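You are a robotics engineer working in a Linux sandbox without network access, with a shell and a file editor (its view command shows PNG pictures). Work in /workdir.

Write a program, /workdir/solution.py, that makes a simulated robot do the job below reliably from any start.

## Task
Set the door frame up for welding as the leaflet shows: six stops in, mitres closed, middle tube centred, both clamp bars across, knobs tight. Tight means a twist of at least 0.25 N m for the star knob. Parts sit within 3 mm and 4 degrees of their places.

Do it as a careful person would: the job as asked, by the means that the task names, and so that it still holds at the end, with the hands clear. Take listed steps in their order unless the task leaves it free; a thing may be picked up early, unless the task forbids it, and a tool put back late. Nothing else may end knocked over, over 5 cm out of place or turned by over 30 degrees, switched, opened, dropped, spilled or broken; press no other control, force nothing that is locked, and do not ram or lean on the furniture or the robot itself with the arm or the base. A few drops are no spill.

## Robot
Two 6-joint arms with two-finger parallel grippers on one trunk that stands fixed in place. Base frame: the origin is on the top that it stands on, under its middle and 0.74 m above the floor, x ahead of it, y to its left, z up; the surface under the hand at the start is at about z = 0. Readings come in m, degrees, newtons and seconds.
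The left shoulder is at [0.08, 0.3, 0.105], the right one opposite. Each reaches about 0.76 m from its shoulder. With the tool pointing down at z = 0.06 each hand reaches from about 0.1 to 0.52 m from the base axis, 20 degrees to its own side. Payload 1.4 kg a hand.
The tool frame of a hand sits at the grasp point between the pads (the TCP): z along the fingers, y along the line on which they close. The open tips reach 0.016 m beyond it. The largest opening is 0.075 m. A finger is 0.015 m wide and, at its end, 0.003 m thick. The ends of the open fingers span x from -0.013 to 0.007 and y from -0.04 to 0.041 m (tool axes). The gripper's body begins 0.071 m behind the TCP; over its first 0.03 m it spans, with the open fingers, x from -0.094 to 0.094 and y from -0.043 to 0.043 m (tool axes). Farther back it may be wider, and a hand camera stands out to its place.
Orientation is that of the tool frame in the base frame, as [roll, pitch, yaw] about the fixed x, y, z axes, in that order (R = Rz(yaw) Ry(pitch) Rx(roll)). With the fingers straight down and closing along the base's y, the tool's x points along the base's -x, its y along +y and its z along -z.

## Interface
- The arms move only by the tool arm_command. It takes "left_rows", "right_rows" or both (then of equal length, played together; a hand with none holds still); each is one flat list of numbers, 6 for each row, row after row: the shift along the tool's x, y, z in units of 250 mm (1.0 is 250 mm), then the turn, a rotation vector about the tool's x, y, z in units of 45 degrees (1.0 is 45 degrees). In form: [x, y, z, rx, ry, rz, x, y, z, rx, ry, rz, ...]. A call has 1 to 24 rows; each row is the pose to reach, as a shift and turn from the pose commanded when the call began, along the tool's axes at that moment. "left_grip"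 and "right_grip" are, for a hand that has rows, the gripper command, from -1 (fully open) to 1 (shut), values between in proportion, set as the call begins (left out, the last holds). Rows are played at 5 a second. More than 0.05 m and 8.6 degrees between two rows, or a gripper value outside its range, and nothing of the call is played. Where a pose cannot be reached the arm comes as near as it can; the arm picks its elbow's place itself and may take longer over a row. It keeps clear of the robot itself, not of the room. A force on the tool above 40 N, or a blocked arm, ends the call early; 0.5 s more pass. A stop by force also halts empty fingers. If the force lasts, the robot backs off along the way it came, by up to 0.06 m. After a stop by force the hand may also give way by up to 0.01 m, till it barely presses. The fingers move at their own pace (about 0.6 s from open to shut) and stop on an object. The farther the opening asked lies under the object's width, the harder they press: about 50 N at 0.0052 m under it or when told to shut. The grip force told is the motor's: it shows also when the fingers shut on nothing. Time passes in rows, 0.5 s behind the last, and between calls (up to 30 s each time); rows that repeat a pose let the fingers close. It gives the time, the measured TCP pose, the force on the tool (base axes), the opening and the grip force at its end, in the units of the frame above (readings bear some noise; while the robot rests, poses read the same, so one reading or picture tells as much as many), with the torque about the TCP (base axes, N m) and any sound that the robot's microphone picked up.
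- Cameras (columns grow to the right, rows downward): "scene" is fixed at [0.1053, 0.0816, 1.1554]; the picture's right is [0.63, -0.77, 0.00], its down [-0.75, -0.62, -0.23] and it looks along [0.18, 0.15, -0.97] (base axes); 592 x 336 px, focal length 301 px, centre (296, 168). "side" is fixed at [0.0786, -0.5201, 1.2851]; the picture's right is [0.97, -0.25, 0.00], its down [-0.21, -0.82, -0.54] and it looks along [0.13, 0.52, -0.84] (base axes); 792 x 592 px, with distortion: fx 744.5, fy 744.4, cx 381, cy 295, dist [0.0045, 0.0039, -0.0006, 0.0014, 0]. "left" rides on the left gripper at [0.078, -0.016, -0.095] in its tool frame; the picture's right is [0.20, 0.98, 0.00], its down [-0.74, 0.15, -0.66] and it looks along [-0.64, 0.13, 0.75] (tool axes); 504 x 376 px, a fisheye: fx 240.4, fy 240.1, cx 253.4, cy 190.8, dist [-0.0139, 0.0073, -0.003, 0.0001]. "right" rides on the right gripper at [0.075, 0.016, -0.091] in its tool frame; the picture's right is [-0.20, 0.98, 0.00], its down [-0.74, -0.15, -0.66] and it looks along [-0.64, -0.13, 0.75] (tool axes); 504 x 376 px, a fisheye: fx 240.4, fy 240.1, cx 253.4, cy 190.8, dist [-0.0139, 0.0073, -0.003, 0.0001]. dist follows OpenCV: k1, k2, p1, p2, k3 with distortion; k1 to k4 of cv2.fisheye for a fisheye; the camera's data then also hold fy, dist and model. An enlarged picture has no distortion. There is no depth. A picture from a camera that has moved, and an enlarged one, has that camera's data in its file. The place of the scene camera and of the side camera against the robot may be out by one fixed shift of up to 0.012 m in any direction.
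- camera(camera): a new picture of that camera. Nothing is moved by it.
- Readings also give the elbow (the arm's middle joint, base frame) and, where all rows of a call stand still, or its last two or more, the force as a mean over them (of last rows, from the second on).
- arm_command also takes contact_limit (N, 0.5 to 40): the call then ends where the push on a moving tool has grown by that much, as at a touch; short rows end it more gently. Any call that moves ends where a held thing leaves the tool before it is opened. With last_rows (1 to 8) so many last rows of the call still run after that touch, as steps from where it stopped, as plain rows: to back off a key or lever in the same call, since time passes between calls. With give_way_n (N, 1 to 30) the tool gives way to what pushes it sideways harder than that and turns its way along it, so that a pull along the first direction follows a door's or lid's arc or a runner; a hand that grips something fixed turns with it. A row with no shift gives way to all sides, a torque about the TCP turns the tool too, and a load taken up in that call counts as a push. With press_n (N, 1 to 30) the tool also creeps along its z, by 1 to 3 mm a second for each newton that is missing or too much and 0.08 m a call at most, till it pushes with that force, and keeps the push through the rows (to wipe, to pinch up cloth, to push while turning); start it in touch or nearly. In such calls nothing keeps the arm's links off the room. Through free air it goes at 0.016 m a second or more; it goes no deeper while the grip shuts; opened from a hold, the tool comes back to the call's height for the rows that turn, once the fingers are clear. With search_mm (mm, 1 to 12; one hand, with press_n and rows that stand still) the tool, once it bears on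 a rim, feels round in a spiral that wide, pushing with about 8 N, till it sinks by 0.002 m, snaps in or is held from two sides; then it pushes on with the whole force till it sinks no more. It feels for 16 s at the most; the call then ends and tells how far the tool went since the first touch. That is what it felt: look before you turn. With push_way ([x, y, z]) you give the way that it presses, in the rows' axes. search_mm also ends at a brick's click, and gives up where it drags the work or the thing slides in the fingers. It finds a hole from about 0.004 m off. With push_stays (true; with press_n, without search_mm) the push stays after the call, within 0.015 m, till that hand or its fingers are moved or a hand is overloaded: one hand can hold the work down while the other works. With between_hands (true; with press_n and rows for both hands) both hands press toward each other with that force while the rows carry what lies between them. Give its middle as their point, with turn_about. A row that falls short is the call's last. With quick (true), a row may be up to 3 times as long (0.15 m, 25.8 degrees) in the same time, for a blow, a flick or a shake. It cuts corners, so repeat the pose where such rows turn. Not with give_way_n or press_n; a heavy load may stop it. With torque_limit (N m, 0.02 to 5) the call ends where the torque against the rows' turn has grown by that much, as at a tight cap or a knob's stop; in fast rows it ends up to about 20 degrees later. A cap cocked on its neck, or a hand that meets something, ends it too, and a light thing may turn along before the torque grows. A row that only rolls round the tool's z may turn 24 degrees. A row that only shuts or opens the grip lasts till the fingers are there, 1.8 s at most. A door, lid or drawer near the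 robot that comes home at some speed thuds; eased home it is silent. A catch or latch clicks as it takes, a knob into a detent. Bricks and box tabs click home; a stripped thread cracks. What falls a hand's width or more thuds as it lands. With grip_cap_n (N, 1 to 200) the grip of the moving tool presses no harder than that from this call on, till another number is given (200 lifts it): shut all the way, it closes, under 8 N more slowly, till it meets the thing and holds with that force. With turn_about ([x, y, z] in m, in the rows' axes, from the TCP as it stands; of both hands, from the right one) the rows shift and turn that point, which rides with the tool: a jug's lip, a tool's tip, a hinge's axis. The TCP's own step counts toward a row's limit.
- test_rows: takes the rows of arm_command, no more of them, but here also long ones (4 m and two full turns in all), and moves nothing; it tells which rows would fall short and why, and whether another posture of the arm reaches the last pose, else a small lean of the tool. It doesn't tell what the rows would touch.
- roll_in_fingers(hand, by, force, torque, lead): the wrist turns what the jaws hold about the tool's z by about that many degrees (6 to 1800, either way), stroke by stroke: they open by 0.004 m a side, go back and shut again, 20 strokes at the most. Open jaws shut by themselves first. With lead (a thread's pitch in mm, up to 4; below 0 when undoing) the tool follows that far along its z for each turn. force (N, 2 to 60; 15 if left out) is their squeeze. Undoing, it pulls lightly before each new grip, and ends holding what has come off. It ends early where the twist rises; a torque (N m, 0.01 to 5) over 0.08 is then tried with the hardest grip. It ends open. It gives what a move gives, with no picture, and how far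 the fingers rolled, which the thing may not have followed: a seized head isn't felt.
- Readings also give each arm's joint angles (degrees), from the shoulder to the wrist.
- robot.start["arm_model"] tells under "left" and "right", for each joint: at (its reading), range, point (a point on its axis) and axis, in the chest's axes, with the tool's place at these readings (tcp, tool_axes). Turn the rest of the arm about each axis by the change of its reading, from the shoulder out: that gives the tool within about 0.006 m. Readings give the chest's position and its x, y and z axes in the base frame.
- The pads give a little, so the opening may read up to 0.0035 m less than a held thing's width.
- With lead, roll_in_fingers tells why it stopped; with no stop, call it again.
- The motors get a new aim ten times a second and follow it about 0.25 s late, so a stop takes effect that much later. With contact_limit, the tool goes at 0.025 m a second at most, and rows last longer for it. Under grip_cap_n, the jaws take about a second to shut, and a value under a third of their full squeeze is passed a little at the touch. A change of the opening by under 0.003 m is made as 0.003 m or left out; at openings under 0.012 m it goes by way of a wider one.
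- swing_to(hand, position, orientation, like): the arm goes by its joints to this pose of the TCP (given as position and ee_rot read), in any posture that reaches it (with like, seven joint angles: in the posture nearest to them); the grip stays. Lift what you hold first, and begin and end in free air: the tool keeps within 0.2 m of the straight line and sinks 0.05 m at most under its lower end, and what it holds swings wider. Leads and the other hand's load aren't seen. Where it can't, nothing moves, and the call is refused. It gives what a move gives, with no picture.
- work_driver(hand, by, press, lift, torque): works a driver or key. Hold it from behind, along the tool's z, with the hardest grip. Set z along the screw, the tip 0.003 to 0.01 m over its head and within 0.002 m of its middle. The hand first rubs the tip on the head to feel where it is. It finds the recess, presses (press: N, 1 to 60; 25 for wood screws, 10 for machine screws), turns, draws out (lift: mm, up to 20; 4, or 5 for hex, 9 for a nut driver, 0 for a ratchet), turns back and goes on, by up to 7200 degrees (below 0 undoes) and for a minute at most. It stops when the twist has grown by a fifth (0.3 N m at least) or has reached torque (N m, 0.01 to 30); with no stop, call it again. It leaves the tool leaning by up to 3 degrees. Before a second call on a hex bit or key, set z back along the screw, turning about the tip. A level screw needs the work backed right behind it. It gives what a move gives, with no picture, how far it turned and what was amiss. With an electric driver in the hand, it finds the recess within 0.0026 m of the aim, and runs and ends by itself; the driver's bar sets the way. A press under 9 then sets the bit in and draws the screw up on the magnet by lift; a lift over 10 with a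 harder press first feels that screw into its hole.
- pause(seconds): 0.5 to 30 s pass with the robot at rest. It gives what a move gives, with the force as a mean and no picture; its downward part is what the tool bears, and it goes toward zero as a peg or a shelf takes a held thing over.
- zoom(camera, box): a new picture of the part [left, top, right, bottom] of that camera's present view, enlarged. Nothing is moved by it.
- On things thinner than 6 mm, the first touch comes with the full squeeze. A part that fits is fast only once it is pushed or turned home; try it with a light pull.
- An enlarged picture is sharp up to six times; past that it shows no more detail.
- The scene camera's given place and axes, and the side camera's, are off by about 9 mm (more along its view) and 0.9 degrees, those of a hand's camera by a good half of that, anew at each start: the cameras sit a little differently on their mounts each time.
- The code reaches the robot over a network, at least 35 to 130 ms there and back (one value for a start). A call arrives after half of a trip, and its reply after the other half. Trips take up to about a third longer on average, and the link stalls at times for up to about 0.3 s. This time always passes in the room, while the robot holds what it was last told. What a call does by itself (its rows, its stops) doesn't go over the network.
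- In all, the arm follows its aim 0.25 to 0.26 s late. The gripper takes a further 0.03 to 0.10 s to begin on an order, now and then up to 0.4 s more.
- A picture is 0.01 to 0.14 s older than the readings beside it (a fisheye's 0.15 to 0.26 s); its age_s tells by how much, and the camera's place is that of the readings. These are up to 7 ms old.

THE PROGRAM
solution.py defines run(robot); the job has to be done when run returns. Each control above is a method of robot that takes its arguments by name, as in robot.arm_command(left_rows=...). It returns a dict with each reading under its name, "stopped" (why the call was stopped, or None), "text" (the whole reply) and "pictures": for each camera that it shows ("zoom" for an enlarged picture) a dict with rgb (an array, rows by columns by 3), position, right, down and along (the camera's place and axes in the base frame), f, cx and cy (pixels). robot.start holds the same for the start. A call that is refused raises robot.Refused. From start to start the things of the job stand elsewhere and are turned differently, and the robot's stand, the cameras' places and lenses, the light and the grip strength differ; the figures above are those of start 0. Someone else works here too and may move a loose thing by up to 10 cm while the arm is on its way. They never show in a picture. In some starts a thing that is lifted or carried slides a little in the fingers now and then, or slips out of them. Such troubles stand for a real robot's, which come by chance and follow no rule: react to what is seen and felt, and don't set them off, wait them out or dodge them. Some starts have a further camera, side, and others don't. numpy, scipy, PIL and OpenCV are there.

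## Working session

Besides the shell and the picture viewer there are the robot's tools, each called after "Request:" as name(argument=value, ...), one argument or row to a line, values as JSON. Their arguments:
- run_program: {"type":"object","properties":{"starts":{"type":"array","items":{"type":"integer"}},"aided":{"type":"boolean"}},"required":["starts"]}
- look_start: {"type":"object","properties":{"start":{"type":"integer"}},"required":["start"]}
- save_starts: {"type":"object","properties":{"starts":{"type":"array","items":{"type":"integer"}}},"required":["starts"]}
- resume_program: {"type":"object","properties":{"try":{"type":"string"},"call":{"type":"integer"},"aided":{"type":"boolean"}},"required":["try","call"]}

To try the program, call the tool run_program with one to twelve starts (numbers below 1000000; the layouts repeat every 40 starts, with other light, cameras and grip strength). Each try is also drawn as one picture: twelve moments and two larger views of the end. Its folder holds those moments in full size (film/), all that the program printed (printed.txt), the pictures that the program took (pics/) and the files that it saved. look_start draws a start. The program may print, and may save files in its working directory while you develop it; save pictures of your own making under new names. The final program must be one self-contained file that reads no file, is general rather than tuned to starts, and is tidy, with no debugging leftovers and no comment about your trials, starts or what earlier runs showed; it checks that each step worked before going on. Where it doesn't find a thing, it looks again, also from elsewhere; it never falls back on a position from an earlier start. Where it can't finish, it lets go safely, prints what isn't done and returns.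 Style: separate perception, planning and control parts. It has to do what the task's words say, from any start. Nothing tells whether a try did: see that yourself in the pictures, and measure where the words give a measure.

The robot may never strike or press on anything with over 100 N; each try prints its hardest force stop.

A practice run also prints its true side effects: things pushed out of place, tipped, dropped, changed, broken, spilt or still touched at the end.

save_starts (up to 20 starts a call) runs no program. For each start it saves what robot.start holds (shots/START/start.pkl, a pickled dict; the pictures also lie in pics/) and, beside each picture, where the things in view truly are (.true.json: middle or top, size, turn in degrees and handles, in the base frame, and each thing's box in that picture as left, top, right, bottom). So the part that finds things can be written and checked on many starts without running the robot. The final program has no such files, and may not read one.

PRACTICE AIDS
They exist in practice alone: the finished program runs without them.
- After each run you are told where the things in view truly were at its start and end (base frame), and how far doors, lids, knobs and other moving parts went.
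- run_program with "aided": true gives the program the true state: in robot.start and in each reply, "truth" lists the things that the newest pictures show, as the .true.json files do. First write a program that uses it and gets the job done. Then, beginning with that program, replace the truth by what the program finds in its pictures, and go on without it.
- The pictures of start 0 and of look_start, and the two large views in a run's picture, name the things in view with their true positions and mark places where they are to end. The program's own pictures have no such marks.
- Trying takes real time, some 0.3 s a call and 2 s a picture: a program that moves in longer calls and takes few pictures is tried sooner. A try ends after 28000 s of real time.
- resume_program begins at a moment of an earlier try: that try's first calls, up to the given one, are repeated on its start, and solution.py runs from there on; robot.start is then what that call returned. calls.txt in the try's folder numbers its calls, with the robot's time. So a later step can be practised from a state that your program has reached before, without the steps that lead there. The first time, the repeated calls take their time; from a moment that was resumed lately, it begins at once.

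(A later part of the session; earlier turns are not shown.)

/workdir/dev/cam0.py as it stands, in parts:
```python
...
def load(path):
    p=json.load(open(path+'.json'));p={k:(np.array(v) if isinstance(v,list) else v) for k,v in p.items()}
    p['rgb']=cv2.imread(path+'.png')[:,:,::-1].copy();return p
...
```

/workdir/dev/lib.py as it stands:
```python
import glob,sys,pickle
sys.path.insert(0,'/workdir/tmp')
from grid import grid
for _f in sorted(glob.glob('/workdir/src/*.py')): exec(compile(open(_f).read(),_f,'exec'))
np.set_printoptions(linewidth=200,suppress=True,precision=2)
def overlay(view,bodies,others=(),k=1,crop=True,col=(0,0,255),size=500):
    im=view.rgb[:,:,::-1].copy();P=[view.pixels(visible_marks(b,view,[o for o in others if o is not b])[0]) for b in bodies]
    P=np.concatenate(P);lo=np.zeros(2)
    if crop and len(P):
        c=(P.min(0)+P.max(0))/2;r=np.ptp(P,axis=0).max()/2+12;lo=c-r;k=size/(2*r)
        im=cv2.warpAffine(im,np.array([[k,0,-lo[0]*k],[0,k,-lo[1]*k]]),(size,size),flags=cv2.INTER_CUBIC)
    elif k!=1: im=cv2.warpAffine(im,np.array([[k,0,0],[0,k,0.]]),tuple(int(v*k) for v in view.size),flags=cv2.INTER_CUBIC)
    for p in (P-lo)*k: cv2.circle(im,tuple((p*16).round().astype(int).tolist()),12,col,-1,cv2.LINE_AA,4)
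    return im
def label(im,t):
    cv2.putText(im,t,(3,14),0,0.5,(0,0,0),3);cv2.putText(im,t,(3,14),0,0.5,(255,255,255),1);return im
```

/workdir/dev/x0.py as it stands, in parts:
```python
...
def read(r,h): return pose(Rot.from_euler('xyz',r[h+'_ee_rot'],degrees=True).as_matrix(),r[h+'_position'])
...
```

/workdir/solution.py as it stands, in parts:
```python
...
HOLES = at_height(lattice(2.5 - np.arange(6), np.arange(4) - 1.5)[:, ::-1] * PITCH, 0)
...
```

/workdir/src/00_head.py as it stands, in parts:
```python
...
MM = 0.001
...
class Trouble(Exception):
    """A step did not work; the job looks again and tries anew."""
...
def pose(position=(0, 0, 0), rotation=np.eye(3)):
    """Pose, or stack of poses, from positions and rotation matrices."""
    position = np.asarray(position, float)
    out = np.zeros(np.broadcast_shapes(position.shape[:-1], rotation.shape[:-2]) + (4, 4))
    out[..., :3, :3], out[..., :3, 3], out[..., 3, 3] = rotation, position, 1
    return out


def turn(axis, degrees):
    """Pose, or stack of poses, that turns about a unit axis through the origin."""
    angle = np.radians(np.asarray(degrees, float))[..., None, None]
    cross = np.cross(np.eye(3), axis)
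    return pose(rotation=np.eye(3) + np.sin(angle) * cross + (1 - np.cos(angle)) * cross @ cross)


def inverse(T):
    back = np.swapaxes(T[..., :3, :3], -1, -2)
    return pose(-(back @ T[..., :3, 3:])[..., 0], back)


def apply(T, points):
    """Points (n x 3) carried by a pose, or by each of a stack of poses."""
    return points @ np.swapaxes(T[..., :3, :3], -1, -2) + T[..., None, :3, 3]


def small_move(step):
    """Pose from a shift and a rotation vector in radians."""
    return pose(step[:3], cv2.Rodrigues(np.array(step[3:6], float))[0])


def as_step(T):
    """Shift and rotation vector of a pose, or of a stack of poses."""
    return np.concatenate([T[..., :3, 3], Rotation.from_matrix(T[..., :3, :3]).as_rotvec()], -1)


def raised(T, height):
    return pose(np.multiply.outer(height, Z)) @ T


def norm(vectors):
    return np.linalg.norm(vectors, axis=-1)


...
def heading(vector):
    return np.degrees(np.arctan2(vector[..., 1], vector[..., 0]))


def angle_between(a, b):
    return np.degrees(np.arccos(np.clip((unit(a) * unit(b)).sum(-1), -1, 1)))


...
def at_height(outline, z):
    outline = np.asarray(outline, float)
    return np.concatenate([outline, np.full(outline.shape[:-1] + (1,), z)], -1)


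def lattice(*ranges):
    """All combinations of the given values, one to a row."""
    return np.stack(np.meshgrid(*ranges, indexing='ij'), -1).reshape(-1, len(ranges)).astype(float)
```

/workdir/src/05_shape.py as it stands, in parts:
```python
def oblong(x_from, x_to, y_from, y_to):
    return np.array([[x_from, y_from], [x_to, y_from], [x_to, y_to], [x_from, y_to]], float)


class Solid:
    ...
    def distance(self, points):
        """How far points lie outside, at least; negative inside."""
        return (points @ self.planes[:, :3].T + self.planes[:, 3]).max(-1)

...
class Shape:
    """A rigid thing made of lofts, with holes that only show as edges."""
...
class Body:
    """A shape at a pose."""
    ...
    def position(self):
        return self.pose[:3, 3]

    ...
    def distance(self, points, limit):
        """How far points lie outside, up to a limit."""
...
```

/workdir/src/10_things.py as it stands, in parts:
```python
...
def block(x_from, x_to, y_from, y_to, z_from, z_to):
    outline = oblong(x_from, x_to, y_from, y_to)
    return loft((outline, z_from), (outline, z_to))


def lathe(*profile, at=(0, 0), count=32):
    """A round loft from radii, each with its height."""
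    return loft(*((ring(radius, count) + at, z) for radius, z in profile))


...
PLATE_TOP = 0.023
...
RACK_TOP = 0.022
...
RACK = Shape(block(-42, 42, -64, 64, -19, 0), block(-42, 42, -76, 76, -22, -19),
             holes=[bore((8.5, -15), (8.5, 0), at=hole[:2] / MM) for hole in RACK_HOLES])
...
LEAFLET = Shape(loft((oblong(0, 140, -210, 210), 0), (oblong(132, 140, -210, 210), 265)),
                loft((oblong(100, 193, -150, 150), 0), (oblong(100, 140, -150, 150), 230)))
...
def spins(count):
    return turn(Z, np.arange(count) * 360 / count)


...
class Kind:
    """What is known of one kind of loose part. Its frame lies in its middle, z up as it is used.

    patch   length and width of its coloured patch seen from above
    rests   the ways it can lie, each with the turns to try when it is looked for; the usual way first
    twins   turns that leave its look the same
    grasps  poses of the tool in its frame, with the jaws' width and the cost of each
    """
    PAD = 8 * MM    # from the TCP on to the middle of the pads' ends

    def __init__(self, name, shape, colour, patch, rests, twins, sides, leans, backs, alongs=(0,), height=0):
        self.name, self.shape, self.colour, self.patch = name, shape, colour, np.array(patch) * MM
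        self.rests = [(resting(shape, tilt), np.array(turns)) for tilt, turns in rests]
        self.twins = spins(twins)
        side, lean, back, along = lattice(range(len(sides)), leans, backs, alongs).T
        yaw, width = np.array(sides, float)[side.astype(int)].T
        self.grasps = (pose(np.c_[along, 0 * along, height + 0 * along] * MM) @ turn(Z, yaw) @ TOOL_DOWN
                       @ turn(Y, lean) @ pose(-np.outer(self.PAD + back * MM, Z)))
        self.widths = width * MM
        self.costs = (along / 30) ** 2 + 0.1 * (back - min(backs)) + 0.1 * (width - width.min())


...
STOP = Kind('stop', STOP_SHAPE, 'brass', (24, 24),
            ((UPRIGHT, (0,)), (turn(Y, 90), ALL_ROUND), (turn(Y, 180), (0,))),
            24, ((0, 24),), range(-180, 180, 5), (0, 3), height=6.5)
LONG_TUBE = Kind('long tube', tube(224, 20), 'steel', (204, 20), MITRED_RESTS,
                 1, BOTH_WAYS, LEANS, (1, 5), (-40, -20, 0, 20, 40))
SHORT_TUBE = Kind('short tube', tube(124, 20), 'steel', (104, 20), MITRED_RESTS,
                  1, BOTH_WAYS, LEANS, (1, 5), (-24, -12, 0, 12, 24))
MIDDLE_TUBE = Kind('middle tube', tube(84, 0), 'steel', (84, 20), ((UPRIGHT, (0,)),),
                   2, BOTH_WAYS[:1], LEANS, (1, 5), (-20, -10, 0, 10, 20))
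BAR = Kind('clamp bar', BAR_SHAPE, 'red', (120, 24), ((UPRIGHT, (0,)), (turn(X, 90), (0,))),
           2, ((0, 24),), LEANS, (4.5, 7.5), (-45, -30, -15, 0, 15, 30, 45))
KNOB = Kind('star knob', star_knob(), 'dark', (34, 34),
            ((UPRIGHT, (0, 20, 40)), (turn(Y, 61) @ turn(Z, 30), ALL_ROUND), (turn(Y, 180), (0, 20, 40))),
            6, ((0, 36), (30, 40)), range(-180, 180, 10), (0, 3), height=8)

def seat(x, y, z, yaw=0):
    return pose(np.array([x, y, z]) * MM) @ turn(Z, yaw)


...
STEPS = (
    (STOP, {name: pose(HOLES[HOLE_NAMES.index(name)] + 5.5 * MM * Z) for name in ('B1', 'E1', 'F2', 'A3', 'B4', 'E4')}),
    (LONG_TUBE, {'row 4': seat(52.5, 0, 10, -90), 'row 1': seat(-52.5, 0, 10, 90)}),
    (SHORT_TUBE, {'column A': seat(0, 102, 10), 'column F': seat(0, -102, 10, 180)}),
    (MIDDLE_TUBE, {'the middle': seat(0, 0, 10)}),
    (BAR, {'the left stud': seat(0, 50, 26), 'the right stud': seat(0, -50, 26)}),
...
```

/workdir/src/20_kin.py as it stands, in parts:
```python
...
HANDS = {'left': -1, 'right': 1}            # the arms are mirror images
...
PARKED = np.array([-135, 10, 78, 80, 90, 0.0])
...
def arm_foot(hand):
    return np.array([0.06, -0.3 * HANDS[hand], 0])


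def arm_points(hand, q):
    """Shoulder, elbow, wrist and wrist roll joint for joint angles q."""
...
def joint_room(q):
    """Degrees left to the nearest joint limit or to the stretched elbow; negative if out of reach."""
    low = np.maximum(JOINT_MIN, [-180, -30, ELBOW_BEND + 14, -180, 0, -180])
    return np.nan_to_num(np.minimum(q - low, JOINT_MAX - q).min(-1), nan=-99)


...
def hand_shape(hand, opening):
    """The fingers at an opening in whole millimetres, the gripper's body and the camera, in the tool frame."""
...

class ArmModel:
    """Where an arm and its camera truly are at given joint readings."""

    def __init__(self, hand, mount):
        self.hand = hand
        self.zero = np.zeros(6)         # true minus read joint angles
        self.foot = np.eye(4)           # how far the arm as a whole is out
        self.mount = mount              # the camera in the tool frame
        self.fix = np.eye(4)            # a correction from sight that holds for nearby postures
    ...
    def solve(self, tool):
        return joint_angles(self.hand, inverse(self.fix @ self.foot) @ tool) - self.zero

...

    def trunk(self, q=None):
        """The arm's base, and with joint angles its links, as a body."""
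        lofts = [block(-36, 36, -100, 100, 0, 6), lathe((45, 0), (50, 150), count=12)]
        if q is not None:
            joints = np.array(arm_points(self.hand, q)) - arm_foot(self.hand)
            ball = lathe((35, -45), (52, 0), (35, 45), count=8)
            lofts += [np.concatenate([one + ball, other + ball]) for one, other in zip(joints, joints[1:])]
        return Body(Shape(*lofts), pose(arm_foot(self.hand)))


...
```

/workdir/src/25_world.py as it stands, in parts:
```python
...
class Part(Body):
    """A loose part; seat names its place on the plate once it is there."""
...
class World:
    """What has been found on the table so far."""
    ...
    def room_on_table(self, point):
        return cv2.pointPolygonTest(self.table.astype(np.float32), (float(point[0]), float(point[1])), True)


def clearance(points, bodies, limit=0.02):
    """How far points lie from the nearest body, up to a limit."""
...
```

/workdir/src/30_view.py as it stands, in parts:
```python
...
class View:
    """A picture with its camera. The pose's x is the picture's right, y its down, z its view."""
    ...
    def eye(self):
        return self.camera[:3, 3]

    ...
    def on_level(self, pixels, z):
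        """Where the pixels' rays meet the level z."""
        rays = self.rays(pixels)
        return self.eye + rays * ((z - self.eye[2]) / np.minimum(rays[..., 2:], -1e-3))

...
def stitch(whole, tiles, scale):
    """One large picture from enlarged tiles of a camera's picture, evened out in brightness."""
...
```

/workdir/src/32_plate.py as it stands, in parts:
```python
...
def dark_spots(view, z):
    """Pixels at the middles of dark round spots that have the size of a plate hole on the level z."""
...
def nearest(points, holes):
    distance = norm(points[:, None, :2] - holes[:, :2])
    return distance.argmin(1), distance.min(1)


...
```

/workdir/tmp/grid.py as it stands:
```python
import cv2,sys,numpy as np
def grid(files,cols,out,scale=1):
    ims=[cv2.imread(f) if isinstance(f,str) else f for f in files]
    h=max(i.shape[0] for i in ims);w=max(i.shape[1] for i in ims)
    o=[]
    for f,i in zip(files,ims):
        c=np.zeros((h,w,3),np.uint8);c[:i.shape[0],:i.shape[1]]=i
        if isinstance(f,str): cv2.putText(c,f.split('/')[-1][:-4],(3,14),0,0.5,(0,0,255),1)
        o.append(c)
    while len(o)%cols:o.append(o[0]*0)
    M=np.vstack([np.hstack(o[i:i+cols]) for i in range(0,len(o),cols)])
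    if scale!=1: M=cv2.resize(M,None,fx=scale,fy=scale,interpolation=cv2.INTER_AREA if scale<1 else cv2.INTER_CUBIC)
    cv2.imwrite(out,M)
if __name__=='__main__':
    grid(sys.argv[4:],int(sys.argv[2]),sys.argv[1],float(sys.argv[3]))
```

```bash
cd /workdir && python3 - <<'E'
import re
s=open('src/20_kin.py').read()
old=s[s.index("    def trunk(self, q=None):"):s.index("POLE = ")]
new='''    def trunk(self, q=None):
        """The arm's base, and with joint angles its links, as a body."""
        return Body(trunk_shape(self.hand, None if q is None else tuple(q)), self.foot @ pose(arm_foot(self.hand)))


'''
s=s.replace(old,new)
s=s.replace('''class ArmModel:''','''@functools.lru_cache(maxsize=16)
def trunk_shape(hand, q):
    lofts = [block(-36, 36, -100, 100, 0, 6), lathe((45, 0), (50, 150), count=12)]
    if q is not None:
        joints = np.array(arm_points(hand, np.array(q))) - arm_foot(hand)
        ball = lathe((35, -45), (52, 0), (35, 45), count=8)
        lofts += [np.concatenate([one + ball, other + ball]) for one, other in zip(joints, joints[1:])]
    return Shape(*lofts)


class ArmModel:''')
open('src/20_kin.py','w').write(s)

s=open('src/10_things.py').read()
s=s.replace('''    grasps  poses of the tool in its frame, with the jaws' width and the cost of each
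    """''','''    grasps  poses of the tool in its frame, with the jaws' width and the cost of each
    entry   from where it goes into its seat: a shift along its y, and a height
    stroke  how far the tool has to be able to turn it in its seat
    """''')
s=s.replace("def __init__(self, name, shape, colour, patch, rests, twins, sides, leans, backs, alongs=(0,), height=0):",
"def __init__(self, name, shape, colour, patch, rests, twins, sides, leans, backs, entry,\n                 alongs=(0,), height=0, stroke=0):")
s=s.replace("        self.twins = spins(twins)\n","        self.twins, self.entry, self.stroke = spins(twins), np.r_[0, entry] * MM, stroke\n")
s=s.replace("range(-180, 180, 5), (0, 3), height=6.5)","range(-180, 180, 5), (0, 3), (0, 17), height=6.5)")
s=s.replace("(1, 5), (-40, -20, 0, 20, 40))","(1, 5), (-3, 28), (-40, -20, 0, 20, 40))")
s=s.replace("(1, 5), (-24, -12, 0, 12, 24))","(1, 5), (1, 27), (-24, -12, 0, 12, 24))")
s=s.replace("(1, 5), (-20, -10, 0, 10, 20))","(1, 5), (0, 22), (-20, -10, 0, 10, 20))")
s=s.replace("(4.5, 7.5), (-45,","(4.5, 7.5), (0, 27), (-45,")
s=s.replace("(0, 3), height=8)","(0, 3), (0, 15), height=8, stroke=120)")
s=s.replace("seat(52.5, 0, 10, -90)","seat(52.8, 0, 10, -90)").replace("seat(-52.5, 0, 10, 90)","seat(-52.8, 0, 10, 90)")
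open('src/10_things.py','w').write(s)
E
cat > src/40_plan.py <<'E'
# ======================================================================================
# Planning
# ======================================================================================

HOVER = 0.045           # a hand looks from this far over its work, and comes and goes straight up and down
LINK_RADIUS = 0.045


def obstacles(world, models, hand, without=None):
    """What one arm has to keep clear of while the other is parked."""
    return [*world.bodies(without), *(model.trunk(None if name == hand else PARKED) for name, model in models.items())]


def room_for(points, bodies, limit=0.02):
    return np.minimum(clearance(points, bodies, limit), points[..., 2])


def hand_margin(points):
    """The room that points of the hand need: little at the fingertips, more farther up."""
    return np.interp(points[:, 2], [-0.07, 0.005], [4 * MM, 1.2 * MM])


def straight(model, start, end, step):
    """Joint angles that take the tool from one pose to another in steps of a given length."""
    move = as_step(inverse(start) @ end)
    count = int(max(norm(move[:3]), 0.1 * norm(move[3:])) / step) + 1
    path = model.solve(np.array([start @ small_move(move * (i + 1) / count) for i in range(count)]))
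    if not np.isfinite(path).all():
        raise Trouble('a place is out of reach')
    return path


# ---- ways through the air

def path_room(model, path, points, bodies):
    """The least room that the arm and points riding with its tool have along a path, at each of its samples."""
    samples = [path[:1]]
    for start, end in zip(path, path[1:]):
        count = int(abs((end - start) * [1, 1, 1, 0.6, 0.6, 0.4]).max() / 2) + 1
        samples.append(np.linspace(start, end, count + 1)[1:])
    q = np.concatenate(samples)
    links = clearance(model.links(q), bodies, 0.02 + LINK_RADIUS) - LINK_RADIUS
    return np.minimum(room_for(apply(model.tool(q), points), bodies).min(1), links.min(1))


def plan_path(model, start, goal, points, bodies):
    """A low way between two postures that keeps clear; rises and draws the arm in as far as needed."""
    def way_out(q, lift, tuck):
        lifted = model.solve(raised(model.tool(q), lift))
        lifted = lifted if joint_room(lifted) > 0 else q
        return [q, lifted, lifted + tuck * (PARKED - lifted) * [0, 1, 1, 1, 1, 0]]

    best, found = 2 * MM, None
    for lift, tuck in ((0, 0), (0.025, 0), (0.05, 0), (0, 0.3), (0.05, 0.3), (0, 0.6), (0.05, 0.6), (0, 1), (0.08, 1)):
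        path = np.array(way_out(start, lift, tuck) + way_out(goal, lift, tuck)[::-1])
        room = path_room(model, path, points, bodies)
        if room.min() >= min(0.018, room[0] - MM, room[-1] - MM) and (room[4:-4] > 0.01).all():
            return path[1:]
        if room[2:].min() > best:
            best, found = room[2:].min(), path[1:]
    if found is None:
        raise Trouble('no free way for the arm')
    return found


def calibration_postures(model, world, bodies, count=10):
    """Postures, as unlike each other as can be, from which the hand's camera sees the plate."""
    q = np.random.default_rng(0).uniform([-40, 0, 40, 35, 62, -100], [70, 55, 110, 84, 118, 100], (6000, 6))
    tools = model.tool(q)
    cameras = tools @ model.mount @ turn(X, 15)
    aims = world.plate.position - cameras[:, :3, 3]
    good = ((abs(tools[:, 2, 3] - 0.16) < 0.04) & (abs(tools[:, 0, 3] - 0.33) < 0.13)
            & (angle_between(tools[:, :3, 2], -Z) < 35) & (angle_between(aims, cameras[:, :3, 2]) < 24))
    good[good] = room_for(apply(tools[good], hand_shape(model.hand, 75).corners), bodies, 0.04).min(1) > 0.035
    q = q[good & (norm(aims) <= max(0.27, np.sort(norm(aims[good]))[:26].max()))]
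    chosen = [0]
    for _ in range(count - 1):
        chosen.append(norm((q[:, None] - q[chosen]) / [1, 1, 1, 1, 0.7, 2]).min(1).argmax())
    return sorted(q[chosen], key=lambda posture: posture[5])


# ---- grasps, and ways of a part to its seat

class Hold:
    """How one hand holds a part that lies at a pose: the tool in the part's frame, and how far to open."""

    def __init__(self, site, hand, at, grasp, width, opening):
        self.site, self.hand, self.at, self.grasp, self.width, self.opening = site, hand, at, grasp, width, opening

    @property
    def tool(self):
        return self.at @ self.grasp


class Site:
    """A pose of a part with the cost of each hand, twin and grasp there.

    Costs are first rough, and are made exact only for the holds that a plan wants.
    """
    GAPS = ((16 * MM, 0), (11 * MM, 0.3), (7 * MM, 0.9))     # the jaws' spare opening and its cost

    def __init__(self, world, models, kind, at, part=None, seat=None):
        self.models, self.kind, self.part, self.seat = models, kind, part, seat
        self.poses, self.holds = at @ kind.twins, {}
        self.bodies = {hand: obstacles(world, models, hand, part) for hand in HANDS}
        tools = self.poses[:, None] @ kind.grasps
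        self.costs = np.array([self._rough_costs(hand, tools) for hand in HANDS])

    def _rough_costs(self, hand, tools):
        stroke = self.kind.stroke if self.seat else 0
        lean = angle_between(tools[..., :3, 2], -Z)
        corners = hand_shape(hand, round(self.kind.widths.min() / MM) + 7).corners
        good = lean < (1 if stroke else 62)
        good[good] = (tools[good][:, 2, :3] @ corners.T + tools[good][:, 2, 3:] > hand_margin(corners)).all(1)
        room = np.full(lean.shape, 90.0)
        for height, spin in [(0, 0), (HOVER, 0)] + [(0, spin) for spin in range(30, stroke + 1, 30)]:
            q = self.models[hand].solve(raised(tools[good] @ turn(Z, spin), height))
            room[good] = np.minimum(room[good], joint_room(q))
            good &= room > 2.5
        if good.any() and (self.part or self.seat):
            good[good] = (clearance(apply(tools[good], corners), self.bodies[hand], 5 * MM) > hand_margin(corners)).all(1)
        return np.where(good, (lean / (25 if self.seat else 35)) ** 2 + np.maximum(1 - room / 12, 0) ** 2, np.inf)

    def best_hold(self, side, grasp):
        """The cheapest hold with a hand and grasp, or None if looking closer has changed its cost."""
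        key = side, self.costs[side, :, grasp].argmin(), grasp
        if key not in self.holds:
            self.holds[key], extra = self._look_closer(list(HANDS)[side], self.poses[key[1]], grasp)
            self.costs[key] += extra
            if extra:
                return None
        return self.holds[key]

    def _look_closer(self, hand, at, index):
        grasp, width, model = self.kind.grasps[index], self.kind.widths[index], self.models[hand]
        tools = raised(at @ grasp, np.array([0, 0.012, 0.025, HOVER]))
        if clearance(model.links(model.solve(tools)), self.bodies[hand], 0.06).min() > LINK_RADIUS:
            for gap, cost in self.GAPS:
                skin = hand_shape(hand, round((width + gap) / MM)).skin
                spare = (room_for(apply(tools, skin), self.bodies[hand], 8 * MM) - hand_margin(skin)).min()
                if spare > 0 and Body(self.kind.shape, at).distance(apply(tools[0], skin), 3 * MM).min() > 2 * MM:
                    return Hold(self, hand, at, grasp, width, width + gap), cost + max(0.6 - spare / (4 * MM), 0)
        return None, np.inf


def free_poses(world, models, kind, part, rests):
    """Poses on bare table where a part may be put down: the roomiest in each patch of the table."""
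    spots = at_height(lattice(np.arange(0.12, 0.52, 0.02), np.arange(-0.7, 0.71, 0.02)), 0)
    spots = spots[[world.room_on_table(spot) > kind.shape.reach + 0.05 for spot in spots]]
    bodies = [*world.bodies(part), *(model.trunk() for model in models.values())]
    line = np.linspace(-X, X, 9) * (kind.patch[0] - kind.patch[1]) / 2 + 4 * MM * Z
    patches = np.unique((spots[:, :2] / [0.13, 0.17]).round(), axis=0, return_inverse=True)[1].ravel()
    found = []
    for rest in rests:
        upright = rest[2, 2] > 0.9
        for yaw in np.arange(0, 360 / len(kind.twins) if upright else 360, 30):
            places = pose(spots) @ turn(Z, yaw)
            room = clearance(apply(places, line), bodies, 0.07).min(1) - kind.patch[1] / 2
            for patch in np.unique(patches[room > 0.025]):
                found.append(places[np.argmax(room * (patches == patch))] @ rest)
    return found


def cheapest_move(kind, starts, goals, relays):
    """The first move of the cheapest way from a start to a goal, with up to three stops on the table.

    Returns the holds for picking up and for putting down, or None.
    """
    ends, sites = [*goals, *relays], [*goals, *relays, *starts]
    costs = np.array([site.costs.min(1) for site in sites]) + kind.costs / 2
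    for _ in range(1500):
        onward = np.r_[np.zeros(len(goals)), np.full(len(relays), np.inf)]
        for _ in range(4):
            putting = costs[:len(ends)] + onward[:, None, None]
            total = (costs + putting.min(0)).reshape(len(sites), -1)
            onward[len(goals):] = total[len(goals):len(ends)].min(1) + RELAY_COST
        here = len(ends) + total[len(ends):].min(1).argmin()
        if total[here].min() == np.inf:
            return None
        holds = []
        while here >= len(goals) and len(holds) < 8:
            side, grasp = divmod(total[here].argmin(), len(kind.grasps))
            there = putting[:, side, grasp].argmin()
            for index in (here, there):
                holds.append(sites[index].best_hold(side, grasp))
                costs[index] = sites[index].costs.min(1) + kind.costs / 2
            here = there
        if all(holds):
            return holds[:2], total[len(ends):].min()
    return None


RELAY_COST = 4


def plan_move(world, models, parts, seats):
    """The next move that brings one of some parts of a kind to, or nearer to, one of the seats."""
    kind = parts[0].kind
    starts = [Site(world, models, kind, part.pose, part=part) for part in parts]
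    own = parts[0] if len(parts) == 1 else None
    goals = [Site(world, models, kind, world.plate.pose @ at, own, name) for name, at in seats.items()]
    found = cheapest_move(kind, starts, goals, [])
    if found is None or found[1] > RELAY_COST + 1:
        rests = [rest for rest, _ in kind.rests[:1 + (found is None)]]
        relays = [Site(world, models, kind, at) for at in free_poses(world, models, kind, own, rests)]
        found = cheapest_move(kind, starts, goals, relays) or found
    return found and found[0]
E
cat > dev/tplan.py <<'E'
exec(open('/workdir/dev/lib.py').read())
import time,json
NAMES={'round stop':STOP,'long frame tube':LONG_TUBE,'short frame tube':SHORT_TUBE,'middle tube':MIDDLE_TUBE,'clamp bar':BAR,'star knob':KNOB}
def truth_pose(t):
    k=NAMES[t['name']];yaw=t['yaw']+{LONG_TUBE:180,SHORT_TUBE:180,BAR:90}.get(k,0)
    return pose(t['centre'])@turn(Z,yaw)@turn(Y,t['tilt'] if t['tilt']>45 else 0)
def layout(n):
    T={}
    for f in glob.glob(f'/workdir/shots/{n}/pics/*.true.json'):
        for t in json.load(open(f))['things']: T[t['name'],tuple(t['centre'])]=t
    S=pickle.load(open(f'/workdir/shots/{n}/start.pkl','rb'))
    P=json.load(open('/workdir/tmp/plates.json'))[str(n)]
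    w=World(pose([.349,P,PLATE_TOP]));w.rack=Body(RACK,pose([.349-.0555,P-.2895,RACK_TOP]))
    w.table=oblong(-.05,.8,P-.65,P+.65);w.wall=Body(Shape(block(800,820,-1000,1000,0,120)),np.eye(4))
    for t in T.values():
        if t['name'] in NAMES: w.parts.append(Part(NAMES[t['name']],truth_pose(t)))
        elif 'leaflet' in t['name']: w.leaflet=Body(LEAFLET,pose([*t['centre'][:2],0])@turn(Z,t['yaw']+90)@pose([-.0965,0,0]))
    ms={}
    for h in HANDS:
        M=inverse(pose(S[h+'_position'],Rotation.from_euler('xyz',S[h+'_ee_rot'],degrees=True).as_matrix()))@View(S['pictures'][h]).given
        ms[h]=ArmModel(h,M)
    return w,ms
def simulate(w,ms,verbose=False):
    out=[];Q={h:PARKED.copy() for h in HANDS};worst=0
    for kind,seats in STEPS:
        seats=dict(seats)
        for _ in range(20):
            parts=[p for p in w.parts if p.kind is kind and not p.seat]
            if not parts or not seats: break
            t0=time.time();m=plan_move(w,ms,parts,seats);worst=max(worst,time.time()-t0)
            if not m: out.append('FAIL %s %s'%(kind.name,[(p.position.round(3).tolist(),int(heading(p.pose[:3,0] if p.pose[2,2]>.5 else p.pose[:3,2]))) for p in parts]));break
            a,b=m;h=a.hand;M=ms[h];p=a.site.part
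            try:
                q=M.solve(raised(a.tool,HOVER));pts=hand_shape(h,round(a.opening/MM)).skin[::4]
                plan_path(M,Q[h],q,pts,obstacles(w,ms,h));q2=M.solve(raised(b.tool,HOVER))
                plan_path(M,q,q2,np.r_[pts,apply(inverse(a.grasp),kind.shape.skin[::2])],obstacles(w,ms,h,p));Q={k:PARKED.copy() for k in HANDS};Q[h]=q2
            except Trouble as e: out.append('NOPATH')
            p.pose=b.at;p.seat=b.site.seat;seats.pop(p.seat,None)
            out.append('%s%s%d/%d%s%s'%(kind.name[0] if kind not in(SHORT_TUBE,KNOB) else 'hk'[kind is KNOB],h[0].upper(),angle_between(a.tool[:3,2],-Z),angle_between(b.tool[:3,2],-Z),'' if p.seat else '*','!'*(int(a.opening-a.width<.008)+int(b.opening-b.width<.008))))
    return out,worst
if __name__=='__main__':
    for n in map(int,sys.argv[1:]):
        w,ms=layout(n);t0=time.time();out,worst=simulate(w,ms)
        print(n,'y%.2f'%w.plate.position[1],len(w.parts),'t%.0f/%.1f'%(time.time()-t0,worst),' '.join(out),flush=True)
E
ls tmp | head -50; cat dev/pl.py | head -30
```

```text
a.png
b.png
cal1.pkl
cal2.pkl
calviews.pkl
calviews2.pkl
fit.py
fits.pkl
grid.py
hyst.pkl
log.txt
m0.png
m1.png
mont.py
o.py
o0.png
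o1.png
reg.pkl
t.py
t2.py
tr.py
truth.txt
v1.py
v2.py
v3.py
v4.py
v5.py
v6.py
v7.py
exec(open('/workdir/dev/lib.py').read())
def plate_shape(r=8.15,c=1.0,d=1.0,w=100,l=150):
    return Shape(loft((oblong(-w,w,-l,l),-12),(oblong(-w,w,-l,l),0)),holes=[loft((ring(r,16)[::-1]+h,-12),(ring(r,16)[::-1]+h,-d),(ring(r+c,16)[::-1]+h,0)) for h in HOLES[:,:2]/MM])
reg=pickle.load(open('/workdir/tmp/reg.pkl','rb'))
V=[]
for f in sorted(glob.glob('/workdir/runs/01[23]_*/d.pkl')):
    D=pickle.load(open(f,'rb'));pl=reg[f][0].copy();pl[2,3]=PLATE_TOP
    for h,q,m,p in D['cal']:
        v=View(p)
        if match_holes(v,pl) and align_on_plate(v,pl,.02,5)>=8: V.append((f,h,q,m,p,inverse(pl)@v.camera))
pickle.dump(V,open('/workdir/tmp/calviews.pkl','wb'));print(len(V))
# average rectified look of a hole and of the plate
ims=[];acc=0
for f,h,q,m,p,cam in V[::27]:
    v=View(p,cam);g=at_height(lattice(np.arange(.13,-.13,-.0004),np.arange(.19,-.19,-.0004)),0).reshape(650,-1,3)
    im=sample(v.rgb,v.pixels(g))[:,:,::-1].copy()
    for x in(-.1,.1):cv2.line(im,(0,int((.13-x)/.0004)),(40,int((.13-x)/.0004)),(0,0,255))
    for y in(-.15,.15):cv2.line(im,(int((.19-y)/.0004),0),(int((.19-y)/.0004),60),(0,0,255))
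    ims.append(im)
grid(ims,2,'/workdir/tmp/a.png',.9)
rad=np.arange(6,12,.1)*MM;P=[]
for f,h,q,m,p,cam in V:
    v=View(p,cam)
    for hh in HOLES:
        if angle_between(v.eye-hh,Z)<12 and v.shows(v.pixels(hh),30):
            pr=sample(v.rgb.mean(2).astype(np.float32),v.pixels(hh+at_height(ring(1,24),0)[:,None]*rad[:,None])).mean(0);P.append(pr/pr[-1])
print(len(P));print(np.c_[rad*1e3,np.median(P,0)][10:45].T)
```

```bash
cd /workdir && cat > tmp/plates.py <<'E'
exec(open('/workdir/dev/lib.py').read())
import json
out={}
for n in range(40):
    S=pickle.load(open(f'/workdir/shots/{n}/start.pkl','rb'));res=[]
    for cam in('scene','side'):
        if cam not in S['pictures']: continue
        p=S['pictures'][cam];v=View(stitch(p,[],2));v.fisheye=None
        T=json.load(open(f'/workdir/shots/{n}/pics/000_{cam}.true.json'))['things']
        off=np.median([np.array(t['centre'])-v.on_level(np.array([(t['box'][0]+t['box'][2]),(t['box'][1]+t['box'][3])])-.5,t['centre'][2]) for t in T if 'leaf' not in t['name']],0)
        pts=v.on_level(dark_spots(v,PLATE_TOP),PLATE_TOP)+off
        ys=np.arange(-.35,.35,.002);sc=[np.maximum(1-(nearest(HOLES+[.349,y,0],pts)[1]/.012)**2,0).sum() if len(pts) else 0 for y in ys]
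        res.append(np.array(sc))
    sc=sum(res);lf=[t for t in T if 'leaf' in t['name']]
    out[n]=float(ys[sc.argmax()]);print(n,round(out[n],3),sc.max().round(1),lf and lf[0]['centre'],end=' | ')
json.dump(out,open('tmp/plates.json','w'))
E
python3 tmp/plates.py && python3 dev/tplan.py 0 1 2
```

```text
Traceback (most recent call last):
  File "/workdir/tmp/plates.py", line 10, in <module>
    off=np.median([np.array(t['centre'])-v.on_level(np.array([(t['box'][0]+t['box'][2]),(t['box'][1]+t['box'][3])])-.5,t['centre'][2]) for t in T if 'leaf' not in t['name']],0)
                                                               ~^^^^^^^
KeyError: 'box'
```

```bash
cd /workdir && sed -i "s/for t in T if 'leaf' not in t\['name'\]\],0)/for t in T if 'leaf' not in t['name'] and 'box' in t],0)/" tmp/plates.py && python3 tmp/plates.py && python3 dev/tplan.py 0 1 2
```

```text
0 0.202 16.7 [0.623, 0.182, 0.133] | 1 0.052 19.0 [0.67, 0.0, 0.133] | 2 0.0 24.2 [0.67, 0.034, 0.133] | 3 -0.15 20.7 [] | 4 0.15 15.8 [0.615, 0.29, 0.133] | 5 0.25 19.9 [] | 6 -0.25 22.7 [] | 7 0.152 24.1 [] | 8 -0.048 21.3 [0.679, -0.084, 0.133] | 9 -0.148 24.2 [] | 10 0.25 11.9 [0.609, 0.225, 0.133] | 11 0.1 19.7 [0.662, 0.12, 0.133] | 12 -0.048 24.1 [0.666, 0.01, 0.133] | 13 0.25 16.7 [0.646, 0.252, 0.133] | 14 -0.1 17.5 [0.614, -0.001, 0.133] | 15 0.05 23.8 [0.674, 0.001, 0.133] | 16 0.156 21.2 [0.667, 0.131, 0.133] | 17 0.1 19.3 [0.663, 0.207, 0.133] | 18 0.152 21.9 [0.652, 0.158, 0.133] | 19 0.052 23.4 [0.655, 0.147, 0.133] | 20 0.05 23.8 [0.633, 0.027, 0.133] | 21 0.104 19.2 [0.656, 0.222, 0.133] | 22 0.252 20.7 [] | 23 0.252 14.3 [0.657, 0.206, 0.133] | 24 0.052 22.8 [0.657, 0.109, 0.133] | 25 -0.15 23.8 [] | 26 0.252 11.5 [0.644, 0.299, 0.133] | 27 0.15 14.3 [0.645, 0.163, 0.133] | 28 -0.25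 23.0 [] | 29 0.25 16.7 [0.673, 0.278, 0.133] | 30 0.152 21.6 [] | 31 0.248 15.3 [0.672, 0.325, 0.133] | 32 0.248 16.4 [0.669, 0.326, 0.133] | 33 0.248 12.8 [0.656, 0.331, 0.133] | 34 -0.102 10.1 [0.566, -0.092, 0.133] | 35 -0.15 23.3 [0.659, -0.145, 0.133] | 36 -0.244 24.1 [] | 37 0.25 11.9 [0.655, 0.257, 0.133] | 38 0.15 19.5 [0.677, 0.098, 0.133] | 39 0.152 24.5 [] | 0 y0.20 15 t12/1.8 sL0/0 sL0/0 sL0/0 sL5/5 sL5/5 sR30/30 lL10/10 lL30/30* lL0/0 hL0/0 hL10/10 mL10/10 cL0/0 cR0/0* cL0/0 kR0/0* kL0/0 kR0/0* kL0/0
1 y0.05 15 t12/2.2 sR0/0 sR0/0 sL0/0 sR5/5 sL30/30 sR0/0* sL45/45 lL0/0 lL0/0* lL0/0 hL10/10 hL10/10 mL0/0 cR10/10 cR20/20 kR0/0* kL0/0 kR0/0* kL0/0
2 y0.00 15 t7/1.3 sR0/0 sL0/0 sL0/0 sR0/0 sR0/0 sR15/15 lL0/0 lL10/10 hL10/10 hL20/20 mL0/0 cR0/0 cR20/20 kR0/0 kR0/0* kL0/0
```

```bash
cd /workdir && export OMP_NUM_THREADS=1 OPENBLAS_NUM_THREADS=1; (python3 dev/tplan.py $(seq 3 21) > tmp/p1.txt &  python3 dev/tplan.py $(seq 22 39) > tmp/p2.txt; wait); cat tmp/p1.txt tmp/p2.txt
```

```text
3 y-0.15 15 t10/1.8 sR0/0 sR0/0 sR0/0 sR0/0 sR0/0 sR5/5 lL20/20 lL20/20* lR0/0 hR10/10 hL0/0* hR0/0 mR0/0 cR0/0 cR20/20 kR0/0 kR20/20* kR0/0
4 y0.15 15 t10/2.0 sL0/0 sL0/0 sL0/0 sL0/0 sL0/0 sR15/15 lL0/0 lL10/10 hL10/10 hL0/0* NOPATH hL0/0 mL0/0 cR20/20 FAIL clamp bar [([0.588, -0.078, 0.006], 107)] FAIL star knob [([0.332, -0.126, 0.015], -35), ([0.415, 0.02, 0.015], -38)]
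5 y0.25 15 t8/1.6 sL0/0 sL0/0 sL0/0 sL0/0 sL5/5 sR35/55! lL0/0 lL10/10 hL0/0 hL10/10 mL0/0 cR10/10* cL0/0 cR20/20* cL0/0 kL0/0 kL0/0
6 y-0.25 15 t7/1.2 sR0/0 sR0/0 sR0/0 sR0/0 sR0/0 sR5/5 lR10/10 lL30/30 hR0/0 hR10/10 mR10/10 cR0/0 FAIL clamp bar [([0.587, -0.5, 0.006], -108)] kR0/0 kR40/40* kR0/0
7 y0.15 15 t9/1.9 sL0/0 sL0/0 sR0/0 sL5/5 sR15/15 sR25/25* sL0/0 lL0/0 lL30/30 hL0/0 hL0/0 mL0/0 cR20/20 cR0/0* cL0/0 kL0/0 kR0/0* kL0/0
8 y-0.05 15 t10/2.7 sR0/0 sR0/0 sR0/0 sR0/0 sL0/0 sR10/10 lL10/10 lL20/20 hR0/0 hL0/0* hL10/10 mL10/10 cR0/0 cR30/30 kR0/0 kR10/10* kL0/0
9 y-0.15 15 t11/2.4 sR0/0 sR0/0 sR0/0 sR0/0 sR5/5 sR0/0* sR45/45 lL20/20 lL30/30 hR10/10 hL0/0* hR0/0 mR0/0 cR10/10 FAIL clamp bar [([0.613, -0.461, 0.006], 61)] kR0/0 kR0/0
10 y0.25 15 t14/3.3 sL0/0 sL0/0 sL0/0 sL5/5 sR40/40 sR0/0* sL45/45* sL0/0 lL0/0 lL20/20 hL0/0 hL10/10 FAIL middle tube [([0.379, 0.738, 0.01], 148)] cL0/0 cL30/30 kL0/0 kR0/0* kL0/0
11 y0.10 15 t10/1.4 sL0/0 sL0/0 sR0/0 sL0/0 sL10/10 sR10/10 lL0/0 lL0/0 hL0/0 hL10/10 mL0/0 cR10/10 NOPATH cR30/30* cL0/0 kR0/0* kL0/0 kL20/20* kL0/0
12 y-0.05 15 t8/1.3 sR0/0 sR0/0 sL0/0 sR0/0 sR5/5 sR35/55 lL10/10 lL20/20 hL10/10 hL0/0* hR0/0 mR0/0 cR0/0 cR10/10 kR0/0 kR0/0* kL0/0
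13 y0.25 15 t9/1.3 sL0/0 sL0/0 sL5/5 sL5/5 sL20/20 sL35/55 lL0/0 lL30/30* lL0/0 hL0/0 hL10/10 mL0/0 cL0/0 cL30/30 kR0/0* kL0/0 kR10/10* kL0/0
14 y-0.10 15 t7/1.3 sR0/0 sR0/0 sR0/0 sR0/0 sR5/5 sR5/5 lL10/10 lL30/30 hR10/10 hL10/10 mL0/0* mR0/0 cR0/0 FAIL clamp bar [([0.469, 0.006, 0.006], -87)] kR0/0 kR0/0
15 y0.05 15 t10/1.5 sR0/0 sL0/0 sR0/0 sL0/0 sR5/5 sR30/30 lL0/0 lL30/30* lL0/0 hL10/10 hL10/10 mL0/0 cR10/10 cR20/20 kR0/0* kL0/0 kL20/20* kL0/0
16 y0.16 15 t8/1.1 sL0/0 sL0/0 sR0/0 sL0/0 sL5/5 sL5/5 lL0/0 lL0/0 hL0/0 hL10/10 mL0/0 cL10/10 cR10/10 kR0/0* kL0/0 NOPATH kR30/30* kL0/0
17 y0.10 15 t10/1.7 sL0/0 sL0/0 sL0/0 sL0/0 sL0/0 FAIL stop [([0.353, -0.067, 0.012], -179)] lL0/0 lL20/20 hL0/0 hL10/10 mL0/0 cL10/10 FAIL clamp bar [([0.55, -0.137, 0.006], 106)] kR0/0* kL0/0 kR10/10* kL0/0
18 y0.15 15 t6/1.1 sR0/0 sR0/0 sL5/5 sR15/15 sL20/20 sL35/35 lL0/0 lL20/20 hL0/0 hL10/10 mL0/0 cL10/10 cR20/20 kL0/0 kR30/30* kL0/0
19 y0.05 15 t8/1.3 sR0/0 sL0/0 sL0/0 sR0/0 sR45/45 sR35/55 lL0/0 lL0/0 hL10/10 hL10/10 mL0/0 cR10/10 cL30/30 kR0/0* kL0/0 kR0/0* kL0/0
20 y0.05 15 t9/1.3 sR0/0 sR0/0 sL0/0 sL5/5 sL5/5 sR10/10 lL0/0 lL30/30* lL0/0 hL10/10 hL0/0 mL0/0 cR10/10 cR20/20 kL0/0 kR0/0* kL0/0
21 y0.10 15 t8/1.1 sL0/0 sL0/0 sR0/0 sL10/10 sL15/15 sR35/35 lL0/0 lL0/0 hL0/0 hL10/10 mL0/0 cL10/10 cR10/10 kR0/0* kL0/0 kR10/10* kL0/0
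22 y0.25 15 t9/1.2 sL0/0 NOPATH sL0/0 sL0/0 sL10/10 sL5/5 sL10/10 lL0/0 lL20/20 hL10/10 hL10/10 mL0/0 cL0/0 cL30/30 kR0/0* kL0/0 kR0/0* kL0/0
23 y0.25 14 t6/1.1 sL0/0 sL5/5 sR10/10 sL10/10 sR40/40 lL0/0 FAIL long tube [([0.573, 0.548, 0.01], -94)] hL10/10 hL10/10 mL0/0 cL0/0 cL0/0 kL0/0 kR10/10* kL0/0
24 y0.05 15 t11/2.2 sL0/0 sR0/0 sR0/0 sL0/0 sR5/5 sR45/45* sL0/0 lL0/0 lL10/10 hL10/10 hL0/0 mL0/0 cL0/0 cR10/10 kR0/0* kL0/0 kR0/0* kL0/0
25 y-0.15 15 t9/1.8 sR0/0 sR0/0 sR0/0 sR0/0 sR5/5 sR10/10 lL20/20 lL0/0* lR0/0 hR10/10 hL0/0* hR0/0 mR30/30 cR10/10 cR10/10 kR0/0 kR0/0
26 y0.25 15 t11/2.1 sL0/0 sL0/0 sL0/0 sL0/0 sL5/5 sL35/35 lL0/0 lL30/30 hL10/10 hL0/0* NOPATH hL0/0 mL10/10 cL20/20 FAIL clamp bar [([0.558, -0.123, 0.006], 116)] kL0/0 kR0/0* kL0/0
27 y0.15 15 t10/2.2 sR0/0 sL0/0 sL0/0 sL0/0 sL0/0 sL5/5 lL10/10 FAIL long tube [([0.53, 0.612, 0.01], -51)] hL0/0 hL0/0* hL10/10 mL0/0 cR20/20 cR10/10* cL0/0 kL0/0 kL0/0
28 y-0.25 15 t9/2.7 sR0/0 sR0/0 sR0/0 sR0/0 sR0/0 sR0/0 lR20/20 lL0/0* lR0/0 hR10/10 hL0/0* hR0/0 mR10/10 cR0/0 cR30/30 kR0/0 FAIL star knob [([0.638, -0.639, 0.015], 25)]
29 y0.25 15 t6/1.1 sL0/0 sL0/0 sL0/0 sL0/0 sL10/10 sL15/15 lL0/0 lL20/20 hL0/0 hL10/10 mL10/10 cL30/30 cR0/0* cL0/0 kL0/0 kR10/10* kL0/0
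30 y0.15 15 t14/2.1 sL0/0 sL0/0 sL0/0 sL0/0 sL0/0 sR15/15 lL0/0 lL10/10 hL0/0 hL0/0* hL10/10 mL0/0 cR20/20 NOPATH cR30/30* cL0/0 kR0/0* kL0/0 kR10/10* kL0/0
31 y0.25 15 t9/1.6 sL0/0 sL0/0 sL0/0 sL5/5 sL5/5 sL15/15 lL0/0 lL30/30* lL0/0 hL0/0 hL10/10 mL10/10* mL0/0 cL0/0 FAIL clamp bar [([0.594, 0.017, 0.006], -61)] kL0/0 kR0/0* kL0/0
32 y0.25 15 t8/1.1 sL0/0 sL0/0 sL0/0 sL0/0 sL0/0 sL0/0 lL0/0 FAIL long tube [([0.479, 0.582, 0.01], -63)] hL0/0 hL10/10 mL0/0 cL10/10 cL30/30 kR0/0* kL0/0 kR50/50* kL0/0
33 y0.25 15 t7/1.3 sL0/0 sL0/0 sL0/0 sL5/5 sL5/5 sL10/10 lL0/0 lL10/10 hL0/0 hL10/10 mL0/0 cL0/0 cL20/20 kR0/0* kL0/0 kR10/10* kL0/0
34 y-0.10 15 t13/1.7 sR0/0 sL0/0 sR10/10 sR0/0* sR35/55 FAIL stop [([0.426, -0.189, 0.021], 127), ([0.396, -0.072, 0.021], 65)] lL10/10 lL0/0* lR0/0 hL10/10 hL0/0* hR0/0 mL20/20 cR0/0 cR0/0 kR20/20* kR0/0 kR10/10*! kR0/0
35 y-0.15 15 t10/2.7 sR0/0 sR0/0 sR0/0 sR0/0 sR0/0 NOPATH sR45/45* sR0/0 lL20/20 lL30/30 hR0/0 hR10/10 mL20/20 cR0/0 cR10/10 kR0/0 kR30/30* kR0/0
36 y-0.24 15 t9/2.1 sR0/0 sR0/0 sR0/0 sR0/0 sR0/0 sR0/0 lR10/10 lL0/0* lR0/0 hR10/10 hR0/0* hR0/0 mR10/10 cR0/0 cR10/10 kR0/0 kR50/50* kR0/0
37 y0.25 15 t10/1.8 sL0/0 sL0/0 sL0/0 sL0/0 sL5/5 sR40/40 lL10/10 lL10/10 hL10/10 hL0/0* NOPATH hL0/0 mL0/0 cL0/0 cR0/0* cL0/0 kL0/0 kL20/20* kL0/0
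38 y0.15 15 t10/1.6 sL0/0 sL0/0 sR0/0 sL0/0 sR15/15 sL15/15 lL0/0 FAIL long tube [([0.601, 0.489, 0.01], -113)] hL0/0 hL0/0* hL10/10 mL0/0 cR20/20 cR0/0* cL0/0 kR0/0* kL0/0 kL10/10* kL0/0
39 y0.15 15 t9/1.8 sL0/0 sL0/0 sL0/0 sL0/0 sL0/0 sR15/15 lL0/0 lL0/0 hL0/0 hL0/0 mL0/0 cR20/20 cR0/0* cL0/0 kR0/0* kL0/0 kR0/0* kL0/0
```

```bash
cd /workdir && python3 - <<'E'
import sys;sys.path.insert(0,'tmp')
from grid import grid
import os,cv2
f=[f'shots/{n}/pics/000_side.png' if os.path.exists(f'shots/{n}/pics/000_side.png') else f'shots/{n}/pics/000_scene.png' for n in(17,34,14,31)]
grid(f,2,'tmp/a.png',1)
E
grep -A17 -e '--- 34 ' tmp/truth.txt | cut -c1-75
```

```text
--- 34 16
   clamp bar [0.368, -0.299, 0.006] [0.024, 0.12, 0.012] -87.0 0 [0.0, 0.01
   clamp bar [0.463, -0.36, 0.006] [0.024, 0.12, 0.012] 86.0 0 [0.0, 0.012]
   door frame leaflet [0.566, -0.092, 0.133] [0.42, 0.193, 0.265] -87.0 0 [
   long frame tube [0.286, 0.217, 0.01] [0.224, 0.02, 0.02] -84.0 0 [0.0, 0
   long frame tube [0.391, 0.275, 0.01] [0.224, 0.02, 0.02] 67.0 0 [0.0, 0.
   middle tube [0.403, 0.119, 0.01] [0.084, 0.02, 0.02] -37.0 0 [0.0, 0.02]
   round stop [0.094, -0.024, 0.021] [0.024, 0.024, 0.041] -42.0 0 [0.0, 0.
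   round stop [0.138, -0.361, 0.021] [0.024, 0.024, 0.041] 11.0 0 [0.0, 0.0
   round stop [0.231, -0.291, 0.012] [0.024, 0.024, 0.041] -178.0 90 [-0.00
   round stop [0.396, -0.072, 0.021] [0.024, 0.024, 0.041] 65.0 0 [0.0, 0.0
   round stop [0.426, -0.189, 0.021] [0.024, 0.024, 0.041] 127.0 0 [0.0, 0.
   round stop [0.47, -0.416, 0.021] [0.024, 0.024, 0.041] 49.0 0 [0.0, 0.04
   short frame tube [0.078, 0.126, 0.01] [0.124, 0.02, 0.02] 147.0 0 [0.0, 
   short frame tube [0.23, 0.186, 0.01] [0.124, 0.02, 0.02] -91.0 0 [0.0, 0
   star knob [0.343, -0.377, 0.015] [0.04, 0.036, 0.029] -59.0 0 [0.0, 0.02
   star knob [0.567, -0.444, 0.015] [0.04, 0.036, 0.029] 54.0 0 [0.0, 0.029
--- 35 16
```

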